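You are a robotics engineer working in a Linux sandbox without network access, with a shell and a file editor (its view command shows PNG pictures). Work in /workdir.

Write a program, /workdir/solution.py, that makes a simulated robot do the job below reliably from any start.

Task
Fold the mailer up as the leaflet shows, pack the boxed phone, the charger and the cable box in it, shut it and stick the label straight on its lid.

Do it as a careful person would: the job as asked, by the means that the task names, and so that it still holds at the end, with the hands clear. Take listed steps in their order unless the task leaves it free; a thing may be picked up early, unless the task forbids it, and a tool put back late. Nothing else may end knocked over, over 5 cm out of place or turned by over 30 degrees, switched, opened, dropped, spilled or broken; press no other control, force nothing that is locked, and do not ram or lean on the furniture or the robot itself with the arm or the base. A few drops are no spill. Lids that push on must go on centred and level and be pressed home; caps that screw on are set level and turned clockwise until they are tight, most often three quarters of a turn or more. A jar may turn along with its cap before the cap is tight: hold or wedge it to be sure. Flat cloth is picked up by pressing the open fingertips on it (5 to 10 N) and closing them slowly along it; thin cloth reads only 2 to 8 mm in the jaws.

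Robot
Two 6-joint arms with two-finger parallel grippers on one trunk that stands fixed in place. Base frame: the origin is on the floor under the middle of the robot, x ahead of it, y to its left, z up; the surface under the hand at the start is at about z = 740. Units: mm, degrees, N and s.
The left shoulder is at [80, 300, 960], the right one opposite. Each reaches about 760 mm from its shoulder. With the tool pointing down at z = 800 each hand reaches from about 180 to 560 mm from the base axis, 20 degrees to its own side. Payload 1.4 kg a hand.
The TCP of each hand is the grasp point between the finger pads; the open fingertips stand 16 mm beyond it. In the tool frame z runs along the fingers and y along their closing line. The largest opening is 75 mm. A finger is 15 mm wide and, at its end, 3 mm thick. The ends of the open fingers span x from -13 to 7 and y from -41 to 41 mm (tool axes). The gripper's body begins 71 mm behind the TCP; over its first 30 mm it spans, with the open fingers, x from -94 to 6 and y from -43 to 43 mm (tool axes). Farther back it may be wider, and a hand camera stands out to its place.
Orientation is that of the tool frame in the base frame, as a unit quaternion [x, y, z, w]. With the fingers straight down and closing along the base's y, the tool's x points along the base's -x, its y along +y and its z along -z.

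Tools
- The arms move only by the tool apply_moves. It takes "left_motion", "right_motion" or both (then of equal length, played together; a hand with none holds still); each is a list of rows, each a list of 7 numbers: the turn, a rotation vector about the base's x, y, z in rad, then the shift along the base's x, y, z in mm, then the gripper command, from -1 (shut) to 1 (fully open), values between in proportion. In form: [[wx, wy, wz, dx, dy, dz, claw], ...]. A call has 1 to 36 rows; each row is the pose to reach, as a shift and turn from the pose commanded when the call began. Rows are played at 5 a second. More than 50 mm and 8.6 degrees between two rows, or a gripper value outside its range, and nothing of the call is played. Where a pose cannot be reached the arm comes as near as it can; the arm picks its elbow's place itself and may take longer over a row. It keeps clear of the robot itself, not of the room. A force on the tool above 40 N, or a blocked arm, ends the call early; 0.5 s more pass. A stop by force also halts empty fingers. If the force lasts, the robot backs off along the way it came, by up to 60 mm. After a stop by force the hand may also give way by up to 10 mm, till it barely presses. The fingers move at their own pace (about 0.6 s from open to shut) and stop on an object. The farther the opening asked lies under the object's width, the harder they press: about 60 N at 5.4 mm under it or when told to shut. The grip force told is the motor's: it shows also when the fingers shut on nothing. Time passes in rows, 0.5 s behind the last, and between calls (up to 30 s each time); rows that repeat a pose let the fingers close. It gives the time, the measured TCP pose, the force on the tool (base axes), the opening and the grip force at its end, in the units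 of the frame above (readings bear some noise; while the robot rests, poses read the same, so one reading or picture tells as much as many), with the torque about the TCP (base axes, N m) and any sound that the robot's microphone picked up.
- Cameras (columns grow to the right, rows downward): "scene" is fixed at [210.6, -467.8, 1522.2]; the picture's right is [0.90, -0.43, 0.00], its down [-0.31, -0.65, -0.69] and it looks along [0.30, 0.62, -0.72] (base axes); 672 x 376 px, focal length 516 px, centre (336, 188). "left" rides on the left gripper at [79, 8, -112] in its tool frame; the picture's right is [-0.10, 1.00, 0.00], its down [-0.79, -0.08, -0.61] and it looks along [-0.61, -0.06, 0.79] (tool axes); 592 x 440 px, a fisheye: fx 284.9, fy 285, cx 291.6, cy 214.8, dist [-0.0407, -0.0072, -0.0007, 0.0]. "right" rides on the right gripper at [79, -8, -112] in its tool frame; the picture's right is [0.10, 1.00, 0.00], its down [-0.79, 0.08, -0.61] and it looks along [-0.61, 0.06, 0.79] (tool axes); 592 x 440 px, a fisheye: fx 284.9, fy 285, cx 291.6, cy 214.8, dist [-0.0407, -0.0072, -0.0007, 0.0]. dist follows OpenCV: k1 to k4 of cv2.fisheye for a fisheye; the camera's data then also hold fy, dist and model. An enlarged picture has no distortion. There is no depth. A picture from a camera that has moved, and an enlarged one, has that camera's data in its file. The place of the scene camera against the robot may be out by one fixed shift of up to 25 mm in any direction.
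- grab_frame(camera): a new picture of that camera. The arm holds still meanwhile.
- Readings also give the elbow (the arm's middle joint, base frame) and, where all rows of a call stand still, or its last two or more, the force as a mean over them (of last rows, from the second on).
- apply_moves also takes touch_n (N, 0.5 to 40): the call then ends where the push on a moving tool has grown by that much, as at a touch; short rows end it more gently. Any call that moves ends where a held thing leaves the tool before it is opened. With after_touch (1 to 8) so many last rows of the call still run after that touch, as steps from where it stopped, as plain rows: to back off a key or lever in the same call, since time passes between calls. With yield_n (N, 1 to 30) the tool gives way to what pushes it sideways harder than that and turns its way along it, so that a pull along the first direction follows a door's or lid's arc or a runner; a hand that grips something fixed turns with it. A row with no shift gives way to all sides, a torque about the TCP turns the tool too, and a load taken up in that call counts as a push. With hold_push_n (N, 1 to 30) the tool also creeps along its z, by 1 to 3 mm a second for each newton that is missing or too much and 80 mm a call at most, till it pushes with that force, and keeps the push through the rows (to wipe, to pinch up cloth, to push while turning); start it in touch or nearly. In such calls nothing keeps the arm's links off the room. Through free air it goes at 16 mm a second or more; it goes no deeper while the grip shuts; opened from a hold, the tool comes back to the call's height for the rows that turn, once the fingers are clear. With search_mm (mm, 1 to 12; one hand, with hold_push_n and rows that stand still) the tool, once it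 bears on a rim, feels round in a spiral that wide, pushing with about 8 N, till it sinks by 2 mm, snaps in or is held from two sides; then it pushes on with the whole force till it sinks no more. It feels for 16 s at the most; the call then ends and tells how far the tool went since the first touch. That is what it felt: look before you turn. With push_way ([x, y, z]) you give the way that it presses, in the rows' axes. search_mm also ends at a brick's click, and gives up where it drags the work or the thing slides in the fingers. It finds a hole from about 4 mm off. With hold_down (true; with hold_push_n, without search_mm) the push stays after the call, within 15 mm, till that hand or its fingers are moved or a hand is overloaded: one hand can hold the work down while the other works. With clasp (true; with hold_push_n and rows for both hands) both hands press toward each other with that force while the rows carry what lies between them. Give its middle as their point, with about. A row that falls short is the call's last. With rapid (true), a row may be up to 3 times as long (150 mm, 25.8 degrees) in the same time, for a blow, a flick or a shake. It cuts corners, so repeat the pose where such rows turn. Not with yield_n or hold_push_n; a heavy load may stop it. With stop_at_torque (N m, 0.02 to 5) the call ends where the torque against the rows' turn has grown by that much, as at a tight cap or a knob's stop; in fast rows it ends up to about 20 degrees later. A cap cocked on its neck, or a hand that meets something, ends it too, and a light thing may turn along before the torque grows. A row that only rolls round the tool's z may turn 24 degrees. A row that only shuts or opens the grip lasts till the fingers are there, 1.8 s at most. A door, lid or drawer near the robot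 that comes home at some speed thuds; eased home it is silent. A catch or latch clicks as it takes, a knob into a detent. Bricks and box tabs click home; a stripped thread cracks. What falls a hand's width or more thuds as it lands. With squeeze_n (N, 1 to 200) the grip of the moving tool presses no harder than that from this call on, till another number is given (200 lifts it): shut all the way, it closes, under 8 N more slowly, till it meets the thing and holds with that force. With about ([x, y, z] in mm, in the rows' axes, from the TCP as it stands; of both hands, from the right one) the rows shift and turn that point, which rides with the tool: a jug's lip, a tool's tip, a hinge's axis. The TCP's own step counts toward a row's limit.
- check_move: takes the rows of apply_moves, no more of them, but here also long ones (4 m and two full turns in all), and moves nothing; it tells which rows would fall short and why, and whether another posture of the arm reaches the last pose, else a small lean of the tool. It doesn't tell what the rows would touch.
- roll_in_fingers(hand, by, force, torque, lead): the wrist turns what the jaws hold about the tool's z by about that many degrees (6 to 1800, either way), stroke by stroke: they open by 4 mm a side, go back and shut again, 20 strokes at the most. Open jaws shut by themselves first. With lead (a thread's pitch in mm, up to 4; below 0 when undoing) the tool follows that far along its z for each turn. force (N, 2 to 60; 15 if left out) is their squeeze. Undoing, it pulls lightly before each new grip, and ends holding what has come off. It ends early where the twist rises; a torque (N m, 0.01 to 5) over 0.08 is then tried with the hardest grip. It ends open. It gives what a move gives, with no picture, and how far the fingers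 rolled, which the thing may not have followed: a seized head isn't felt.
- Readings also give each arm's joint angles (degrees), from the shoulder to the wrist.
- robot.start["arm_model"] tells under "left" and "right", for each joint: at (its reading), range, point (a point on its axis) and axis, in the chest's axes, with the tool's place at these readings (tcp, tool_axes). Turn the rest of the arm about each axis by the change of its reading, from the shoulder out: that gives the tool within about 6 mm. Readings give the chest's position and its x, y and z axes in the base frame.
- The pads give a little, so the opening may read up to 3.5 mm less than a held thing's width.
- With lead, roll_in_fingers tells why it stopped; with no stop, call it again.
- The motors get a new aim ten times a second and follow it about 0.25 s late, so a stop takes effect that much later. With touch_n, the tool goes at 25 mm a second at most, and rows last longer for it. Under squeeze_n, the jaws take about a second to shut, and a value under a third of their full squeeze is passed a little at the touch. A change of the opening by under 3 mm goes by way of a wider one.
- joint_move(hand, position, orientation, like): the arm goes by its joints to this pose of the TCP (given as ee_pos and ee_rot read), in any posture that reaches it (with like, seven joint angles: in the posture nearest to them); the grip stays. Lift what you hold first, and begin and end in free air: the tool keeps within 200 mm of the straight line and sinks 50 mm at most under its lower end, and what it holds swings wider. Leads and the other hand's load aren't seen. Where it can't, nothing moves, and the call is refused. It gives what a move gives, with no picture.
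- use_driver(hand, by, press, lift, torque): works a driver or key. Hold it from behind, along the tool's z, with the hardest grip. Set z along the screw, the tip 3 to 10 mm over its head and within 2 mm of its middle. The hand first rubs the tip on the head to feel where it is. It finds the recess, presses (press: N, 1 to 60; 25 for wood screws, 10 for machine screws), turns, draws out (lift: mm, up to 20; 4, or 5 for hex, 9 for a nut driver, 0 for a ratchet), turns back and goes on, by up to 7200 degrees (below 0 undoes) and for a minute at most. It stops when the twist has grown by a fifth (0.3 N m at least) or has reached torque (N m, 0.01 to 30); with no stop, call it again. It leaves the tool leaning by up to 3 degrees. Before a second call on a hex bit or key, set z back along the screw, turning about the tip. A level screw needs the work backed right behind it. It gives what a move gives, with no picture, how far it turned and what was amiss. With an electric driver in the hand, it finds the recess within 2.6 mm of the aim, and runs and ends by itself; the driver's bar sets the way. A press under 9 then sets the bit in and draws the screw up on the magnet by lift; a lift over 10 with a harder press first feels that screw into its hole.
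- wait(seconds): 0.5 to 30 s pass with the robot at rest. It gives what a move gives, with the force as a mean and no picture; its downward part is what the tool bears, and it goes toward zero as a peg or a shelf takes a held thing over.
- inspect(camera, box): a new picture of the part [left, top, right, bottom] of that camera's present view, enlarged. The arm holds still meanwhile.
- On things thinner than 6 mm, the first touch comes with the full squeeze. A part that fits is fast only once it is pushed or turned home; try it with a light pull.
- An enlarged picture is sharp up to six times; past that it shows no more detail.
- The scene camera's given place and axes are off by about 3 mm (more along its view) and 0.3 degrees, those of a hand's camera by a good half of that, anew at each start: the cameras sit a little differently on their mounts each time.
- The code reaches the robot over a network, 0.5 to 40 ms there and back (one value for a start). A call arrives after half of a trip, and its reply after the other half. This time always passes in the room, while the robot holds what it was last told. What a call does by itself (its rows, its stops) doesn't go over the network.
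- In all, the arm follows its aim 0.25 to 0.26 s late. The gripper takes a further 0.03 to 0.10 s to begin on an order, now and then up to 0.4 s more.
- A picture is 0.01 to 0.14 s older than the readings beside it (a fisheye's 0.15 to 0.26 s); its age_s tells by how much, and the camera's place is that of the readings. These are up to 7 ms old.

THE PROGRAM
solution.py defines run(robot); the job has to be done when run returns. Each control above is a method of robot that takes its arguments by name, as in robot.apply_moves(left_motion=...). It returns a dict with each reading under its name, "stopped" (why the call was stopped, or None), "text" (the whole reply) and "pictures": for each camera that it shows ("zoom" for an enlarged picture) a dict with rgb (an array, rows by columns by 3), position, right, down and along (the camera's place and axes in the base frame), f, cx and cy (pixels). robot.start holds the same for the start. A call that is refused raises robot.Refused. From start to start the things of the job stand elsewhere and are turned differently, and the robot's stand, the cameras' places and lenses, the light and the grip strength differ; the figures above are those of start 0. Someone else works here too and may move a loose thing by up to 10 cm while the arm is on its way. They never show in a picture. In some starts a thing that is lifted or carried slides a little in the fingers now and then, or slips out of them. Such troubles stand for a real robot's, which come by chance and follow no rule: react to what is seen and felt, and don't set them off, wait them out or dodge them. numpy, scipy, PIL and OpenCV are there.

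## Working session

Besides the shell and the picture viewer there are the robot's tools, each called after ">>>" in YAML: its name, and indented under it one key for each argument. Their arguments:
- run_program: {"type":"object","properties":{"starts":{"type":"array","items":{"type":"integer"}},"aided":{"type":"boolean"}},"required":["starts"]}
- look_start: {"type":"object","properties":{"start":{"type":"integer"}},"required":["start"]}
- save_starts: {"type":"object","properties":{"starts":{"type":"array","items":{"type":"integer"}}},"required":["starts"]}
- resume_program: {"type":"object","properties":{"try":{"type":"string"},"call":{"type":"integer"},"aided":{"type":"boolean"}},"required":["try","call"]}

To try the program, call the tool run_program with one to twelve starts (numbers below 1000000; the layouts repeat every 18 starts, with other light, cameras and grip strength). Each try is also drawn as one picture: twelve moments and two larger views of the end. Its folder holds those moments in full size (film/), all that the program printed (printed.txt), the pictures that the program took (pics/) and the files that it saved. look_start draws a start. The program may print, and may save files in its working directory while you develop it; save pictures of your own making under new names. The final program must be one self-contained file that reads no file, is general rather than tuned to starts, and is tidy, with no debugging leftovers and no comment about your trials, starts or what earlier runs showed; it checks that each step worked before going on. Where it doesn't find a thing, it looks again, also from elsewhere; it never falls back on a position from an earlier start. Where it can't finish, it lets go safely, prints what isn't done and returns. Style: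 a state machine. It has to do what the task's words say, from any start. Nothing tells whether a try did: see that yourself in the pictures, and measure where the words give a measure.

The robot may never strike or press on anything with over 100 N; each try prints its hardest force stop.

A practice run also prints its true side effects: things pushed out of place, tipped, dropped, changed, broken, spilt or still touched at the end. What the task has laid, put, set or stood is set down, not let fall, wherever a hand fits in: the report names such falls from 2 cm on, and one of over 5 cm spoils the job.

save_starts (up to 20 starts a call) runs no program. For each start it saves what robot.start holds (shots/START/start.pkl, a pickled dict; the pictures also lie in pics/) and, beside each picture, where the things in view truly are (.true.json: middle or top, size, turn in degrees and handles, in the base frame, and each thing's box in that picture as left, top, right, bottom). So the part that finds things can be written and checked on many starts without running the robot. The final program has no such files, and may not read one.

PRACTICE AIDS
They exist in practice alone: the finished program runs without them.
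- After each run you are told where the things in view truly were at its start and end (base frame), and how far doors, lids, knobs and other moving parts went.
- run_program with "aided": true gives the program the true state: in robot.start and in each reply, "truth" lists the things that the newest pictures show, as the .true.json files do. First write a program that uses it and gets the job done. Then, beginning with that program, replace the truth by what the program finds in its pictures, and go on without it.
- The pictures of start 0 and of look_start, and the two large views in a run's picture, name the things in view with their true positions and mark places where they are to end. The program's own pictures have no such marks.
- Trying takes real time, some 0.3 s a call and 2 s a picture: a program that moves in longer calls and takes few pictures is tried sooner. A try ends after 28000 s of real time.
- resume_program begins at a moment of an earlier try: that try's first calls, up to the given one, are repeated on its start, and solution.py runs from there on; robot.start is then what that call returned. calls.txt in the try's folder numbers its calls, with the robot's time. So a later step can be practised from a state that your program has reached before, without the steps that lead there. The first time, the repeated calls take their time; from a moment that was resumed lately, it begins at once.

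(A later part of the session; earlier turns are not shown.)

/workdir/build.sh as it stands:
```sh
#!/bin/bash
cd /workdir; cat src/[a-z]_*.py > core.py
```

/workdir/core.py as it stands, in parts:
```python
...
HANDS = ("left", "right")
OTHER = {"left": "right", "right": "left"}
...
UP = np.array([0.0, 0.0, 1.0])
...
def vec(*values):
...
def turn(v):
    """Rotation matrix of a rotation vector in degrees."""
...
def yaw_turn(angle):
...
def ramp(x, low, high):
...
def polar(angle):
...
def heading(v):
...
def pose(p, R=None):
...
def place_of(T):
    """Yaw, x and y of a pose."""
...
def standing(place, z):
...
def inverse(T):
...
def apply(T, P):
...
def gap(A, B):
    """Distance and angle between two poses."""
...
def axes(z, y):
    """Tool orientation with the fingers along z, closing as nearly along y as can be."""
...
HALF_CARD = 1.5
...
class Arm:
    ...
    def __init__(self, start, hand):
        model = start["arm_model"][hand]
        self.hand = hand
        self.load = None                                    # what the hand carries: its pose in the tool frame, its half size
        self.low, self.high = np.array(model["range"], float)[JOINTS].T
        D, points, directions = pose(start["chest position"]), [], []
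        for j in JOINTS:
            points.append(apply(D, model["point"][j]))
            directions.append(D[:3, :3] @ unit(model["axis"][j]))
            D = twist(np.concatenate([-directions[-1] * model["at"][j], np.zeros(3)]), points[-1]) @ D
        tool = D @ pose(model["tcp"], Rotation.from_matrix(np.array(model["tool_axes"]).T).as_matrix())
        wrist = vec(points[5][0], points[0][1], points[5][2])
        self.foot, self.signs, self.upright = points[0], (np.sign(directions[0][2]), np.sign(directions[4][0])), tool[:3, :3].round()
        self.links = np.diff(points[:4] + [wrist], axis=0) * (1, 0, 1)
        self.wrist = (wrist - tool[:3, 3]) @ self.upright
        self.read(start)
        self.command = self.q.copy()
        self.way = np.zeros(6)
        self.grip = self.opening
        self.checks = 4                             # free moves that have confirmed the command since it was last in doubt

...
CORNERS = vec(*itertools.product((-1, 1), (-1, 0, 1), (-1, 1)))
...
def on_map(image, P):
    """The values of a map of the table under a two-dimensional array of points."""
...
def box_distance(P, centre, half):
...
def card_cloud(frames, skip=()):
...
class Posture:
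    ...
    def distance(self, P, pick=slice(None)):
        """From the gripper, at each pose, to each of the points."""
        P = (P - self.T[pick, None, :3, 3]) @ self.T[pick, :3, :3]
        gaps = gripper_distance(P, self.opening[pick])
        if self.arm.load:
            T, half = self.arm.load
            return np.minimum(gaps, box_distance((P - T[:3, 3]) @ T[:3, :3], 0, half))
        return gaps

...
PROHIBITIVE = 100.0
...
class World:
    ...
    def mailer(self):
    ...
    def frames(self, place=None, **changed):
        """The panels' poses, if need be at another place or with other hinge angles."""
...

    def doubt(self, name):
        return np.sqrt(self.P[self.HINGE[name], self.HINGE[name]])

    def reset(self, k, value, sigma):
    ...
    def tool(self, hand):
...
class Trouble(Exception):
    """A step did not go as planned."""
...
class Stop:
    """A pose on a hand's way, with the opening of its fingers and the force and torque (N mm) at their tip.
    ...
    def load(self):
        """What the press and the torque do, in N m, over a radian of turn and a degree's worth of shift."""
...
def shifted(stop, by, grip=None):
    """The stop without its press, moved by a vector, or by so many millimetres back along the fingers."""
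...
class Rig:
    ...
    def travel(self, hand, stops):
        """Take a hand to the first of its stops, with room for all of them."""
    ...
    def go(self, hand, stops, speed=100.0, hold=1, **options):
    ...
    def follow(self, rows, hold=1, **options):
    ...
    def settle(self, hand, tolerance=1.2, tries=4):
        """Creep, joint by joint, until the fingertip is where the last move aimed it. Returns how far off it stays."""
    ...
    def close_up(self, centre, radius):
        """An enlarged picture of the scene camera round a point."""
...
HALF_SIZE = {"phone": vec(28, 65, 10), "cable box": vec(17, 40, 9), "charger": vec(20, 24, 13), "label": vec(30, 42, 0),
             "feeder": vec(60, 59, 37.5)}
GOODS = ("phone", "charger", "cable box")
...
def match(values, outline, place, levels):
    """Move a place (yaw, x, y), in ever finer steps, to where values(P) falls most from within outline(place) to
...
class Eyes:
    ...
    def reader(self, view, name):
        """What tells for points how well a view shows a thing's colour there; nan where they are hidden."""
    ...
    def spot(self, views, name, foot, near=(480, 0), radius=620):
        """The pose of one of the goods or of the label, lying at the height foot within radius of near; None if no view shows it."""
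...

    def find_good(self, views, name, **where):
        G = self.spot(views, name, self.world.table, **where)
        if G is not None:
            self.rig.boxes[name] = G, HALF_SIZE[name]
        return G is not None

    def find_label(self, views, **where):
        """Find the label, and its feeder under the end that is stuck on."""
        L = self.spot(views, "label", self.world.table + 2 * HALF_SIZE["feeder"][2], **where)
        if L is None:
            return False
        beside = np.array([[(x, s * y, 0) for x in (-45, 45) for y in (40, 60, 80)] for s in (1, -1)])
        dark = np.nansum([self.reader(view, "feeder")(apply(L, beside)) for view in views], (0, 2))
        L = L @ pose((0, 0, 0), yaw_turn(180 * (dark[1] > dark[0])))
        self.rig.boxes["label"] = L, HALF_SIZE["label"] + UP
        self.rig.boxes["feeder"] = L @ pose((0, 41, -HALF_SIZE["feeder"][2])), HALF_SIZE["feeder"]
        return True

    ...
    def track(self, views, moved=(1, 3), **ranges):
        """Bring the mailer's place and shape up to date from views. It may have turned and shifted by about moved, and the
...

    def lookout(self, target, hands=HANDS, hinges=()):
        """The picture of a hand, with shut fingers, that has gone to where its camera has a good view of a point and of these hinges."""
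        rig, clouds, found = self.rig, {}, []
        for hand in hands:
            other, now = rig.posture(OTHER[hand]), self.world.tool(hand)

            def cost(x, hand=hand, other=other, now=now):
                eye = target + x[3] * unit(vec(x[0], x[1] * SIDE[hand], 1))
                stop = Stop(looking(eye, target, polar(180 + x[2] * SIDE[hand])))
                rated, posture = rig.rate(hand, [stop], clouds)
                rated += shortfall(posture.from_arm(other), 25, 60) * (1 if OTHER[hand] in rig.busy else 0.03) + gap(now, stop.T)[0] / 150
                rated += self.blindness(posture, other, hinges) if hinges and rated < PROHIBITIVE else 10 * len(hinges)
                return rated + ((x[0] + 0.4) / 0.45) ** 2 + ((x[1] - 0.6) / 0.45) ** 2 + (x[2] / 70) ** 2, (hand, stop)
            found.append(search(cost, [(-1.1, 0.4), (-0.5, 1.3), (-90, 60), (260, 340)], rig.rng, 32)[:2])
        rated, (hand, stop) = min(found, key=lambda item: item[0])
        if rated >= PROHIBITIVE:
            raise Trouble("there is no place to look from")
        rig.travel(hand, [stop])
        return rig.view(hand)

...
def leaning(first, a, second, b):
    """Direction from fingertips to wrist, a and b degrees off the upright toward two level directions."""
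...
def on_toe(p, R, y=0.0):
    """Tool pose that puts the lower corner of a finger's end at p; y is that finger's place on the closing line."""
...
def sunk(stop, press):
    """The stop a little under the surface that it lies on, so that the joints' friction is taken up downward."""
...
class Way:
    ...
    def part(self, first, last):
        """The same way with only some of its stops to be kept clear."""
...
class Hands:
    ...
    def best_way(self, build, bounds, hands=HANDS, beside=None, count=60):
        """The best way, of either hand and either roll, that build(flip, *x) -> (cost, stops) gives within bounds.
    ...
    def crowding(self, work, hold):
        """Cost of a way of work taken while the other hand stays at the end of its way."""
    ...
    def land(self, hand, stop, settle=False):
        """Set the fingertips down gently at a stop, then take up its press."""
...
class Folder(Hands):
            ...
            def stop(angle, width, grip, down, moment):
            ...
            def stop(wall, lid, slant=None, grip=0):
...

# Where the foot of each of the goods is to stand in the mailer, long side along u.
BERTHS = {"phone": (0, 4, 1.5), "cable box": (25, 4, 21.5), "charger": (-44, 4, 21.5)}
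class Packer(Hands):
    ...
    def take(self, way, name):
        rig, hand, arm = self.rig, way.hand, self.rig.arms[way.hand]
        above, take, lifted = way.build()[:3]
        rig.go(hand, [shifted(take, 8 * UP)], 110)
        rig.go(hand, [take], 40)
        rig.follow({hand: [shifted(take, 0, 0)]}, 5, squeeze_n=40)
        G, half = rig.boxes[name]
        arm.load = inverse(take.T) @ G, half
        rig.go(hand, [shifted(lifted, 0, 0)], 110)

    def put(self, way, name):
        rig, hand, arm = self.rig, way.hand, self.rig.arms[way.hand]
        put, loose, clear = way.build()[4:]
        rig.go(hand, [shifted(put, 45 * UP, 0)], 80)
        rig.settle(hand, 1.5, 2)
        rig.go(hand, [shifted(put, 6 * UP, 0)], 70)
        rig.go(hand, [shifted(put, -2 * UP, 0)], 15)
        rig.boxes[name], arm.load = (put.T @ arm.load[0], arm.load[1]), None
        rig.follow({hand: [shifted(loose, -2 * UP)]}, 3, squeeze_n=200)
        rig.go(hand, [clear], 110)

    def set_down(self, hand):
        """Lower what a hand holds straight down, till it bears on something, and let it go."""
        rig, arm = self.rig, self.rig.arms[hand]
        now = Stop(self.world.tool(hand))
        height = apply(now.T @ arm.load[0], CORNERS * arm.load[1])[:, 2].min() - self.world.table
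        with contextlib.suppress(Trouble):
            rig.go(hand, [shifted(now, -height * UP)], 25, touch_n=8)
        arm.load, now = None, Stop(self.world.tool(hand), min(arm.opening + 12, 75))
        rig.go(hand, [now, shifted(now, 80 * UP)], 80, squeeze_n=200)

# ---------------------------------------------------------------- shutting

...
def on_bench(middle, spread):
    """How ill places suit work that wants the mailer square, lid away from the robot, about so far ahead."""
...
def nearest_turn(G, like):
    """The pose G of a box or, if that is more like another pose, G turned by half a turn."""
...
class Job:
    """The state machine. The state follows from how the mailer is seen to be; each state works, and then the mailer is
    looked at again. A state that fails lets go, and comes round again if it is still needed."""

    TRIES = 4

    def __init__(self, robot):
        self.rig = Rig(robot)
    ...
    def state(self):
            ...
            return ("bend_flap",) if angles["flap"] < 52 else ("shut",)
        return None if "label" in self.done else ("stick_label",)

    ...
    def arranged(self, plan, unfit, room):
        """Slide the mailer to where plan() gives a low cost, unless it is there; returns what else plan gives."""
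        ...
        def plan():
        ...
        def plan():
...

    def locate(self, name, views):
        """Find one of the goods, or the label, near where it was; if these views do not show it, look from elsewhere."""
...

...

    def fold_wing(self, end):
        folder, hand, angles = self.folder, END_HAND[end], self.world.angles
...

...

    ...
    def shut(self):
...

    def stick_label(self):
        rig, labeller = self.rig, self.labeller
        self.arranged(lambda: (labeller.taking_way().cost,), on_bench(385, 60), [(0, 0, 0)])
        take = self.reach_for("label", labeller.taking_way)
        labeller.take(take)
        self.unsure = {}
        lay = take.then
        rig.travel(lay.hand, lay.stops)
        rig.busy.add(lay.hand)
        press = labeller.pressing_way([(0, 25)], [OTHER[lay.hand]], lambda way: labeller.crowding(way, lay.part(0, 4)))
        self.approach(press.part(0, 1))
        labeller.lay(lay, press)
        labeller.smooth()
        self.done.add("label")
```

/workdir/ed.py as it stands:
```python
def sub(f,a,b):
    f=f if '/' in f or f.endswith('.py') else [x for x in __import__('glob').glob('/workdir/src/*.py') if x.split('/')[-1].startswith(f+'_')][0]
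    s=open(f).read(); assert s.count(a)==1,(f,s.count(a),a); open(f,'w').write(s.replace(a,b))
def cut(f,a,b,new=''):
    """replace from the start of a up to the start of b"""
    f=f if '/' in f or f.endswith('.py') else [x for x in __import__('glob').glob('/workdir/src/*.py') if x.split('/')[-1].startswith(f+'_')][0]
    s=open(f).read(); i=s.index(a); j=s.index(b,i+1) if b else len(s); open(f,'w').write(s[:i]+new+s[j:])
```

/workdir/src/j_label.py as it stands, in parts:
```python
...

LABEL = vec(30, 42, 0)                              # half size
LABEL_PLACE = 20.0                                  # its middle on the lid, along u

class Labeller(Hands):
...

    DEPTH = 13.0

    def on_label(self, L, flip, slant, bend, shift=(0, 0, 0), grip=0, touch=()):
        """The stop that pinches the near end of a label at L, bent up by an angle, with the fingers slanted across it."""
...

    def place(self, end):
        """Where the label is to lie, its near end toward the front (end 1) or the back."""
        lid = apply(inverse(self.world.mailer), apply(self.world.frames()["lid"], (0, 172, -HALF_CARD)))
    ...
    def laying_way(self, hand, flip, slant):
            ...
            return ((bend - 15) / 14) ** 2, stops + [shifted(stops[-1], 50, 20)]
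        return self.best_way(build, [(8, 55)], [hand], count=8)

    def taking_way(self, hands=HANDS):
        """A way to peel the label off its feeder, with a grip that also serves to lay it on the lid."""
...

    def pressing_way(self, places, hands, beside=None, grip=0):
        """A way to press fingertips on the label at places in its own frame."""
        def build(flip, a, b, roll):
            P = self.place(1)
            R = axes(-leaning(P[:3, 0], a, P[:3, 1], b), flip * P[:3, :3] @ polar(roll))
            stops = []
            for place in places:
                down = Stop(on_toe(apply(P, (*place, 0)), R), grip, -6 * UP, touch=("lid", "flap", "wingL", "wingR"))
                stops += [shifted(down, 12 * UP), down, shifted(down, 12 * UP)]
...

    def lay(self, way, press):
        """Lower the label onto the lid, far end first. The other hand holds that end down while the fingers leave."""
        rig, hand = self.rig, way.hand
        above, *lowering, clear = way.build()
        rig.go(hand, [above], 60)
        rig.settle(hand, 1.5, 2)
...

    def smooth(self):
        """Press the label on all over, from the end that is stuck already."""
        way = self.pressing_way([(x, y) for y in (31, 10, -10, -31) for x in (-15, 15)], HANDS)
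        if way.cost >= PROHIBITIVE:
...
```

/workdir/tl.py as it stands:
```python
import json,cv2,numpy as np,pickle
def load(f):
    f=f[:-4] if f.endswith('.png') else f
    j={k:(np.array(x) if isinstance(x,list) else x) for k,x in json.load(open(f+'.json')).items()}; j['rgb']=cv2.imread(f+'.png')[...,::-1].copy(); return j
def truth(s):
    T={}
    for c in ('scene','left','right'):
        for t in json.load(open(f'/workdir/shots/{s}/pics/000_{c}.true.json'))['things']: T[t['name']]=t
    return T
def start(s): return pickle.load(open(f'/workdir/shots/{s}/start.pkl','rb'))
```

```bash
cd /workdir; export OMP_NUM_THREADS=1; cp -r src old/src_0930; cat > e1.py <<'E'
from ed import *
cut('h','# Where the foot','    def set_down(','''# Where each of the goods is to lie in the mailer, long side along u: the phone on the floor, the others on the phone.
BERTHS = {"phone": (0, 4), "charger": (-46, 4), "cable box": (28, 4)}


def outline_of(G, half):
    """Points round the middle of a box."""
    return apply(G, vec(*itertools.product((-1, -0.5, 0, 0.5, 1), (-1, -0.5, 0, 0.5, 1), (0,))) * half)


class Packer(Hands):
    """The handgrips that put the goods into the mailer."""

    def berth(self, name):
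        """The middle of a good's place."""
        M, place = self.world.mailer, vec(*BERTHS[name], HALF_CARD + HALF_SIZE[name][2])
        if name != "phone":
            place += np.clip(apply(inverse(M), self.rig.boxes["phone"][0][:3, 3]) - (0, 4, -10), (-7, -16, 20), (7, 16, 20))
        return apply(M, place)

    def lies_well(self, name, packed):
        """Whether a good lies in the mailer, clear of the wings and the flap, and leaves room for those to come."""
        G, half = self.rig.boxes[name]
        P = apply(inverse(self.world.mailer), outline_of(G, half))
        room = (np.abs(P[:, :2] - (0, 2)) < (84, 52)).all()
        apart = all(box_distance(apply(inverse(self.rig.boxes[other][0]), outline_of(G, half - 2)), 0, HALF_SIZE[other] - 2).min() > 0 for other in packed)
        return room and apart and (len(packed) == 2 or np.linalg.norm((G[:3, 3] - self.berth(name))[:2]) < 18)

    def packing_way(self, name, placing=True):
        """A way to pick a good up by its sides and, unless placing is off, to set it in its berth."""
        size = 2 * HALF_SIZE[name]

        def build(flip, lean, about):
            G = self.rig.boxes[name][0]
            P = pose(self.berth(name), self.world.mailer[:3, :3] @ yaw_turn(90 if about > 0 else -90))
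            R = axes(-leaning(vec(0, 1, 0), lean, UP, 0), (flip, 0, 0))
            L = on_toe(vec(0, -6 * np.tan(np.radians(lean)), 4 - size[2] / 2), R)
            wide, loose = min(size[0] + 30, 75), size[0] + 9
            take, put = Stop(G @ L, wide, touch=(name,)), Stop(P @ L, size[0], touch=("base", *GOODS))
            stops = [shifted(take, 60 * UP), take, shifted(take, 85 * UP, size[0]), shifted(put, 70 * UP), put, shifted(put, 0, loose), shifted(put, 70 * UP, loose)]
            return (lean / 20) ** 2, stops if placing else stops[:3]
        return self.best_way(build, [(-50, 50), (-1, 1)], count=40)

    def fetching_way(self, name):
        """A way to draw a good to where it is easier to pick up, by shut fingers pressed on its top."""
        rig = self.rig
        card = card_cloud(self.world.frames())[::5, :2]

        def build(flip, direction, length, aside, tilt, roll):
            G, half = rig.boxes[name]
            shoulder = min((arm.foot for arm in rig.arms.values()), key=lambda foot: np.linalg.norm(foot - G[:3, 3]))
            inward = heading(shoulder - G[:3, 3])
            way, R = polar(inward + direction), yaw_turn(inward + aside) @ turn((0, tilt, 0)) @ axes(-UP, flip * polar(roll))
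            down = Stop(on_toe(G[:3, 3] + half[2] * UP, R), 0, -7 * UP, touch=(name,))
            stops = [Stop(shifted(down, f * length * way).T, 0, 3 * way - 7 * UP, touch=(name,)) for f in (0.5, 1)]
            P = G[:3, 3] + np.outer(np.linspace(0.25, 1, 6), length * way)
            gaps = [np.linalg.norm(P[:, None, :2] - card, axis=-1).min(1)] + [on_map(layer, P[None])[0] for _, layer in rig.clutter]
            gaps = np.min(gaps + [box_distance(apply(inverse(B), P), 0, h) for other, (B, h) in rig.boxes.items() if other != name], 0) - half[1]
            far = np.linalg.norm((P[-1] - shoulder)[:2])
            cost = 12 * ramp(gaps.min(), 10, -30) + 8 * ramp(gaps[-1], 55, 0) + 12 * ramp(far, 460, 600) + 12 * ramp(far, 340, 250) + length / 100
            cost += 10 * ramp(P[-1, 1] - G[1, 3], 0, 40) + (tilt / 50) ** 2 + (direction / 40) ** 2
            return cost, [shifted(down, 45 * UP), down, *stops, shifted(stops[-1], 45 * UP)]
        return self.best_way(build, [(-70, 70), (60, 240), (-40, 40), (0, 68), (-90, 90)], count=80)

    def fetch(self, way, name):
        rig, hand = self.rig, way.hand
        above, down, *stops, clear = way.build()
        rig.go(hand, [shifted(down, 14 * UP)], 80)
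        self.land(hand, down, settle=True)
        rig.go(hand, [sunk(stop, stop.press) for stop in stops], 55, 2)
        rig.go(hand, [shifted(stops[-1], 0), clear], 50)
        G, half = rig.boxes[name]
        rig.boxes[name] = pose(G[:3, 3] + stops[-1].T[:3, 3] - down.T[:3, 3], G[:3, :3]), half

    def take(self, way, name):
        rig, hand, arm = self.rig, way.hand, self.rig.arms[way.hand]
        above, take, lifted = way.build()[:3]
        G, half = rig.boxes[name]
        rig.go(hand, [shifted(take, (2 * half[2] + 4) * UP)], 110)
        rig.settle(hand, 2, 2)
        rig.go(hand, [take], 45)
        rig.follow({hand: [shifted(take, 0, 0)]}, 5, squeeze_n=200)
        if not 2 * half[0] - 6 < arm.opening < min(2 * half[1] + 2, 2 * half[0] + 10):
            raise Trouble(f"the fingers have missed the {name}")
        arm.load = inverse(take.T) @ G, half
        del rig.boxes[name]
        rig.go(hand, [shifted(lifted, 0, 0)], 110)

    def put(self, way, name):
        rig, hand, arm = self.rig, way.hand, self.rig.arms[way.hand]
        put, loose, clear = way.build()[4:]
        rig.go(hand, [shifted(put, 45 * UP, 0)], 80)
        rig.settle(hand, 1.5, 2)
        rig.go(hand, [shifted(put, 8 * UP, 0)], 60)
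        rig.go(hand, [shifted(put, -2 * UP, 0)], 15)
        rig.boxes[name], arm.load = (put.T @ arm.load[0], arm.load[1]), None
        rig.follow({hand: [shifted(loose, -2 * UP, arm.opening + 10)]}, 3)
        rig.go(hand, [shifted(clear, 0, arm.grip)], 110)

''')
sub('h','''        arm.load = inverse(take.T) @ G, half
        del rig.boxes[name]
''','''        arm.load = inverse(take.T) @ G, half, name
        del rig.boxes[name]
''')
sub('h','''        rig.boxes[name], arm.load = (put.T @ arm.load[0], arm.load[1]), None
''','''        self.unload(hand)
''')
sub('h','''    def put(self, way, name):''','''    def unload(self, hand):
        """What a hand has carried now lies where the hand is."""
        arm = self.rig.arms[hand]
        (held, half, name), arm.load = arm.load, None
        G = self.world.tool(hand) @ held
        self.rig.boxes[name] = standing(place_of(G), self.world.footing(G[:3, 3], self.rig.boxes) + half[2]), half

    def put(self, way):''')
cut('h','    def set_down(',None,'''    def set_down(self, hand):
        """Lower what a hand holds straight down, till it bears on something, and let it go; it may have slipped out before."""
        rig, arm = self.rig, self.rig.arms[hand]
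        now, (held, half, _) = Stop(self.world.tool(hand)), arm.load
        if arm.opening > half[0]:
            with contextlib.suppress(Trouble):
                rig.go(hand, [shifted(now, (self.world.table - apply(now.T @ held, CORNERS * half)[:, 2].min()) * UP)], 25, touch_n=10)
        self.unload(hand)
        now = Stop(self.world.tool(hand), min(arm.opening + 12, 75))
        rig.go(hand, [now, shifted(now, 80 * UP)], 80)
''')
sub('c','T, half = self.arm.load','T, half, _ = self.arm.load')
sub('a','its pose in the tool frame, its half size','its pose in the tool frame, half size and name') if 0 else None
sub('b','its pose in the tool frame, its half size','its pose in the tool frame, half size and name')
sub('d','''    def doubt(self, name):
        return np.sqrt(self.P[self.HINGE[name], self.HINGE[name]])
''','''    def footing(self, p, boxes):
        """The height of what a good at p lies on: the table, the mailer's floor or the phone."""
        height = self.table + 2 * HALF_CARD * (np.abs(apply(inverse(self.mailer), p)[:2]) < (90, 57)).all()
        if "phone" in boxes and (np.abs(apply(inverse(boxes["phone"][0]), p)) < boxes["phone"][1])[:2].all():
            height += 2 * boxes["phone"][1][2]
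        return height
''')
cut('f','    def find_good(','    def find_label(','''    def find_good(self, views, name, near=(480, 0), radius=620):
        """Find one of the goods, at the height of whatever it lies on."""
        others = {other: box for other, box in self.rig.boxes.items() if other != name}
        foot = self.world.footing(vec(*near, 0), others) if radius < 200 else self.world.table
        G = self.spot(views, name, foot, near, radius)
        if G is not None and abs(self.world.footing(G[:3, 3], others) - foot) > 5:
            G = self.spot(views, name, self.world.footing(G[:3, 3], others), G[:2, 3], 40)
        if G is not None:
            self.rig.boxes[name] = G, HALF_SIZE[name]
        return G is not None

    def held_label(self, view, L):
        """Where a view shows the label that should hang in the fingers at L; None if it does not."""
        Q = vec(*[(s * LABEL[0], y, 0) for s in (1, -1) for y in range(-24, 40, 6)], *[(x, LABEL[1], 0) for x in range(-24, 25, 8)])
        X = np.where(Q[:, 1:2] < LABEL[1], np.sign(Q) * (1, 0, 0), (0, 1, 0))

        def shifted_label(yaw, x, y):
            return L @ pose((x, y, 0), yaw_turn(yaw))

        def outline(*place):
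            return apply(shifted_label(*place), Q), X @ shifted_label(*place)[:3, :3].T
        values = self.reader(view, "label")
        place, fall, seen = match(lambda P: values(P), outline, vec(0, 0, 0), [(3, 21, 4, 28), (1, 3, 1.5, 4.5), (0.5, 1, 0.5, 1.5)])
        return shifted_label(*place) if seen > 0.4 and fall > 0.45 * seen else None

''')
cut('f','    def held_label(','    def find_label(','''    def held_label(self, view, L):
        """Where a view shows the label that should hang in the fingers at L; None if it does not."""
        half, values = HALF_SIZE["label"], self.reader(view, "label")
        Q = vec(*[(s * half[0], y, 0) for s in (1, -1) for y in range(-24, 40, 6)], *[(x, half[1], 0) for x in range(-24, 25, 8)])
        X = np.where(Q[:, 1:2] < half[1], np.sign(Q) * (1, 0, 0), (0, 1, 0))
        place, fall, seen = match(lambda P: values(apply(L, P)), lambda *place: (apply(standing(place, 0), Q), X @ yaw_turn(place[0]).T),
                                  vec(0, 0, 0), [(3, 21, 4, 28), (1, 3, 1.5, 4.5), (0.5, 1, 0.5, 1.5)])
        return L @ standing(place, 0) if seen > 0.4 and fall > 0.45 * seen else None

''')
sub('f','''    def lookout(self, target, hands=HANDS, hinges=()):
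        """The picture of a hand, with shut fingers, that has gone to where its camera has a good view of a point and of these hinges."""''',
'''    def lookout(self, target, hands=HANDS, hinges=(), steep=False):
        """The picture of a hand, with shut fingers, that has gone to where its camera has a good view of a point and of
        these hinges; a steep one looks into the box."""''')
sub('f','''                return rated + ((x[0] + 0.4) / 0.45) ** 2 + ((x[1] - 0.6) / 0.45) ** 2 + (x[2] / 70) ** 2, (hand, stop)''',
'''                slant = (x[:2] - (-0.12, 0)) / 0.15 if steep else (x[:2] - (-0.4, 0.6)) / 0.45
                return rated + slant @ slant + (x[2] / 70) ** 2, (hand, stop)''')
# ---- label
cut('j','LABEL = vec','LABEL_PLACE','LABEL = HALF_SIZE["label"]\n')
cut('j','    def taking_way(','    def pressing_way(','''    def scooping(self, L, flip, slant, bend):
        """The stops in which the nearer finger of a steep hand lifts the label's free end by its edge, till that stands
        between the fingers, and these shut."""
        along, across = turn((-bend, 0, 0)).T[1:]
        crease = vec(0, 21 - self.DEPTH, 0)
        lifting = [(crease + turn((-angle, 0, 0)) @ (0, -radius, 0) + 7 * along, grip)
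                   for angle, radius, grip in ((-8, 27, 75), (8, 17.5, 75), (25, 17.5, 75), (40, 18, 66), (52, 18, 57), (62, 18, 48))]
        shutting = [(crease - (21 - self.DEPTH) * along, grip) for grip in range(40, -1, -8)]
        stops = [self.on_label(L, flip, slant, bend, near + across * grip / 2, grip, ("label", "feeder")) for near, grip in lifting + shutting]
        return [shifted(stops[0], 45 * UP)] + stops

    def taking_way(self, hands=HANDS):
        """A way to peel the label off its feeder, with a grip that also serves to lay it on the lid."""
        laying = {}

        def build(flip, slant, bend):
            L, slant = self.rig.boxes["label"][0], 15 * round(slant / 15)
            steps = [(bend, (0, 0, 0)), (max(bend, 35), (0, 8, 20)), (max(bend, 45), (0, 24, 55)), (max(bend, 40), (0, 20, 85))]
            shut, *peeled = [self.on_label(L, flip, slant, *step, touch=("label", "feeder")) for step in steps]
            stops = self.scooping(L, flip, slant, bend) if bend > 50 else [shifted(shut, 45, 32), shifted(shut, 0, 32), shut]
            peeled[-1].key = flip, slant
            return (slant / (30 if bend > 50 else 60)) ** 2 + ((bend - 20) / 25) ** 2, stops + peeled

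        def beside(way):
            key = way.hand, *way.stops[-1].key
            if way.cost < PROHIBITIVE and key not in laying:
                laying[key] = self.laying_way(*key)
            return laying[key].cost if key in laying else PROHIBITIVE
        ways = [self.best_way(build, bounds, hands, beside, 30) for bounds in ([(-80, 80), (0, 50)], [(-45, 45), (60, 82)])]
        way = min(ways, key=lambda way: way.cost + beside(way))
        way.cost += beside(way)
        way.then = laying.get((way.hand, *way.stops[-1].key))
        self.grip = self.on_label(np.eye(4), *way.stops[-1].key, 0).T
        return way

    def take(self, way):
        rig, hand = self.rig, way.hand
        ready, beside_it, *stops = way.build()
        rig.go(hand, [beside_it], 50)
        rig.settle(hand, 1, 3)
        rig.go(hand, stops[:-3], 15, 4, squeeze_n=200)
        rig.go(hand, stops[-3:], 25)

''')
sub('j','''    DEPTH = 13.0
''','''    DEPTH = 13.0                                            # of the grip on the label's end

    def __init__(self, rig):
        super().__init__(rig)
        self.grip = None                                    # the tool's pose in the label's frame, as planned
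''')
sub('j','''    def lay(self, way, press):
        """Lower the label onto the lid, far end first. The other hand holds that end down while the fingers leave."""
        rig, hand = self.rig, way.hand
        above, *lowering, clear = way.build()
''','''    def lay(self, way, press, seen):
        """Lower the label, which has been seen at a pose, onto the lid, far end first. The other hand holds that end
        down while the fingers leave."""
        rig, hand = self.rig, way.hand
        slip = inverse(self.grip) @ inverse(seen) @ self.world.tool(hand)
        above, *lowering, clear = [Stop(stop.T @ slip, stop.grip) for stop in way.build()]
''')
sub('j','''    def pressing_way(self, places, hands, beside=None, grip=0):
        """A way to press fingertips on the label at places in its own frame."""
        def build(flip, a, b, roll):
            P = self.place(1)
            R = axes(-leaning(P[:3, 0], a, P[:3, 1], b), flip * P[:3, :3] @ polar(roll))
            stops = []
            for place in places:
                down = Stop(on_toe(apply(P, (*place, 0)), R), grip, -6 * UP,''','''    def pressing_way(self, P, places, hands, beside=None):
        """A way to press shut fingers on the label at P, at places in its own frame."""
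        def build(flip, a, b, roll):
            R = axes(-leaning(P[:3, 0], a, P[:3, 1], b), flip * P[:3, :3] @ polar(roll))
            stops = []
            for place in places:
                down = Stop(on_toe(apply(P, (*place, 0)), R), 0, -6 * UP,''')
sub('j','''    def smooth(self):
        """Press the label on all over, from the end that is stuck already."""
        way = self.pressing_way([''','''    def smooth(self, P):
        """Press the label at P on all over, from the end that is stuck already."""
        way = self.pressing_way(P, [''')
sub('j','''        return self.best_way(build, [(8, 55)], [hand], count=8)''','''        return self.best_way(build, [(8, 55)], [hand], count=8)''')
cut('z','    def locate(','    def fold_wing(','''    def locate(self, name, views=()):
        """Find one of the goods, or the label, near where it was; if these views do not show it, look from elsewhere."""
        eyes, was = self.eyes, self.rig.boxes[name][0][:3, 3]
        if name in GOODS and not views:
            views = [eyes.lookout(was, steep=self.world.footing(was, {}) > self.world.table)]
        for radius, target, hands in ((130, None, None), (130, was, HANDS), (400, self.world.mailer[:3, 3], HANDS), (400, was, HANDS[:1]), (620, was, HANDS[1:])):
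            if hands:
                views = [eyes.lookout(target, hands, steep=target is not was), self.rig.view("scene")]
            if eyes.find_label(views, near=was[:2], radius=radius) if name == "label" else eyes.find_good(views, name, was[:2], radius):
                return
        raise Trouble(f"the {name} is not to be seen")

    def reach_for(self, name, plan):
        """Take a hand to the start of the way that plan() gives for a thing, till the thing is seen where it was planned for."""
        for _ in range(4):
            planned, way = self.rig.boxes[name][0], plan()
            if way.cost >= PROHIBITIVE:
                raise Trouble(f"the {name} is out of reach")
            self.rig.travel(way.hand, way.stops)
            self.locate(name, [self.rig.view(way.hand)])
            if name in GOODS:
                self.rig.boxes[name] = nearest_turn(self.rig.boxes[name][0], planned), HALF_SIZE[name]
            if max(gap(planned, self.rig.boxes[name][0])) < 14:
                return way
        raise Trouble(f"the {name} does not stay in its place")

    def pack(self, name):
        """Look where a good lies. Unless that is well in the mailer, draw it within reach or put it in, and come round again."""
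        rig, packer = self.rig, self.packer
        self.locate(name)
        if packer.lies_well(name, [other for other in GOODS if other in self.done]):
            self.done.add(name)
        elif packer.packing_way(name, False).cost > 30:
            packer.fetch(self.reach_for(name, lambda: packer.fetching_way(name)), name)
        else:
            self.arranged(lambda: (packer.packing_way(name).cost,), on_bench(375, 45), [(0, 0, 0)])
            way = self.reach_for(name, lambda: packer.packing_way(name))
            packer.take(way, name)
            rig.travel(way.hand, [shifted(stop, 0, 0) for stop in way.build()[3:5]])
            self.eyes.track([rig.view(way.hand), rig.close_up(self.world.mailer[:3, 3], 190)])
            packer.put(way)

''')
cut('z','    def stick_label(',None,'''    def stick_label(self):
        rig, labeller = self.rig, self.labeller
        self.locate("label")
        self.arranged(lambda: (labeller.taking_way().cost,), on_bench(385, 60), [(0, 0, 0)])
        take = self.reach_for("label", labeller.taking_way)
        labeller.take(take)
        lay, other = take.then, OTHER[take.hand]
        rig.travel(lay.hand, lay.stops)
        rig.busy.add(lay.hand)
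        for _ in range(3):
            L = self.world.tool(lay.hand) @ inverse(labeller.grip)
            view = self.eyes.lookout(L[:3, 3], [other], steep=True)
            self.eyes.track([view])
            if (seen := self.eyes.held_label(view, L)) is not None:
                break
        else:
            raise Trouble("the label is not in the fingers")
        press = labeller.pressing_way(nearest_turn(labeller.place(1), L), [(0, 25)], [other], lambda way: labeller.crowding(way, lay.part(0, 4)))
        rig.travel(other, press.stops[:1])
        labeller.lay(lay, press, seen)
        self.done.add("label laid")

    def smooth_label(self):
        planned = self.labeller.place(1)
        view = self.eyes.lookout(planned[:3, 3], steep=True)
        self.eyes.track([view])
        seen = self.eyes.spot([view], "label", planned[2, 3], planned[:2, 3], 80)
        if seen is None:
            raise Trouble("the label is not on the lid")
        self.labeller.smooth(nearest_turn(seen, planned))
        self.done.add("label")
''')
sub('z','''        return None if "label" in self.done else ("stick_label",)''','''        if "label laid" not in self.done:
            return ("stick_label",)
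        return None if "label" in self.done else ("smooth_label",)''')
sub('z','TRIES = 4','TRIES = 7')
sub('j','''    def place(self, end):
        """Where the label is to lie, its near end toward the front (end 1) or the back."""''','''    def place(self, end=1):
        """Where the label is to lie, its near end toward the front (end 1) or the back."""''')
E
python e1.py; ./build.sh; grep -n "laying_way" -A10 src/j_label.py | head -14
```

```text
28:    def laying_way(self, hand, flip, slant):
29-        def build(end, bend):
30-            P, sine = self.place(end), np.sin(np.radians(bend))
31-            first = vec(0, 71 * (1 - np.cos(np.radians(bend + 5))), 71 * sine + 6)
32-            steps = [first + 25 * UP, first, first * (0, 0.35, 0.55), vec(0, 0.5, 4 + 6 * sine)]
33-            stops = [self.on_label(P, flip, slant, bend, shift, touch=("lid", "flap")) for shift in steps]
34-            return ((bend - 15) / 14) ** 2, stops + [shifted(stops[-1], 50, 20)]
35-        return self.best_way(build, [(8, 55)], [hand], count=8)
36-
37-    def scooping(self, L, flip, slant, bend):
38-        """The stops in which the nearer finger of a steep hand lifts the label's free end by its edge, till that stands
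--
63:                laying[key] = self.laying_way(*key)
64-            return laying[key].cost if key in laying else PROHIBITIVE
```

```bash
cd /workdir && wc -l src/* dbg.py fake.py t_job.py && cat solution.py
```

```text
   314 src/a_geom.py
    96 src/b_arm.py
   187 src/c_room.py
   293 src/d_world.py
   328 src/e_rig.py
   299 src/f_eyes.py
   467 src/g_fold.py
   118 src/h_pack.py
   120 src/i_shut.py
   115 src/j_label.py
   134 src/k_move.py
   376 src/z_job.py
   253 dbg.py
    20 fake.py
    38 t_job.py
  3158 total
import sys; sys.path.insert(0,'/workdir')
from dbg import *
def run(robot):
    drive(robot,2,lambda job:job.state()[0]=='pack')
```

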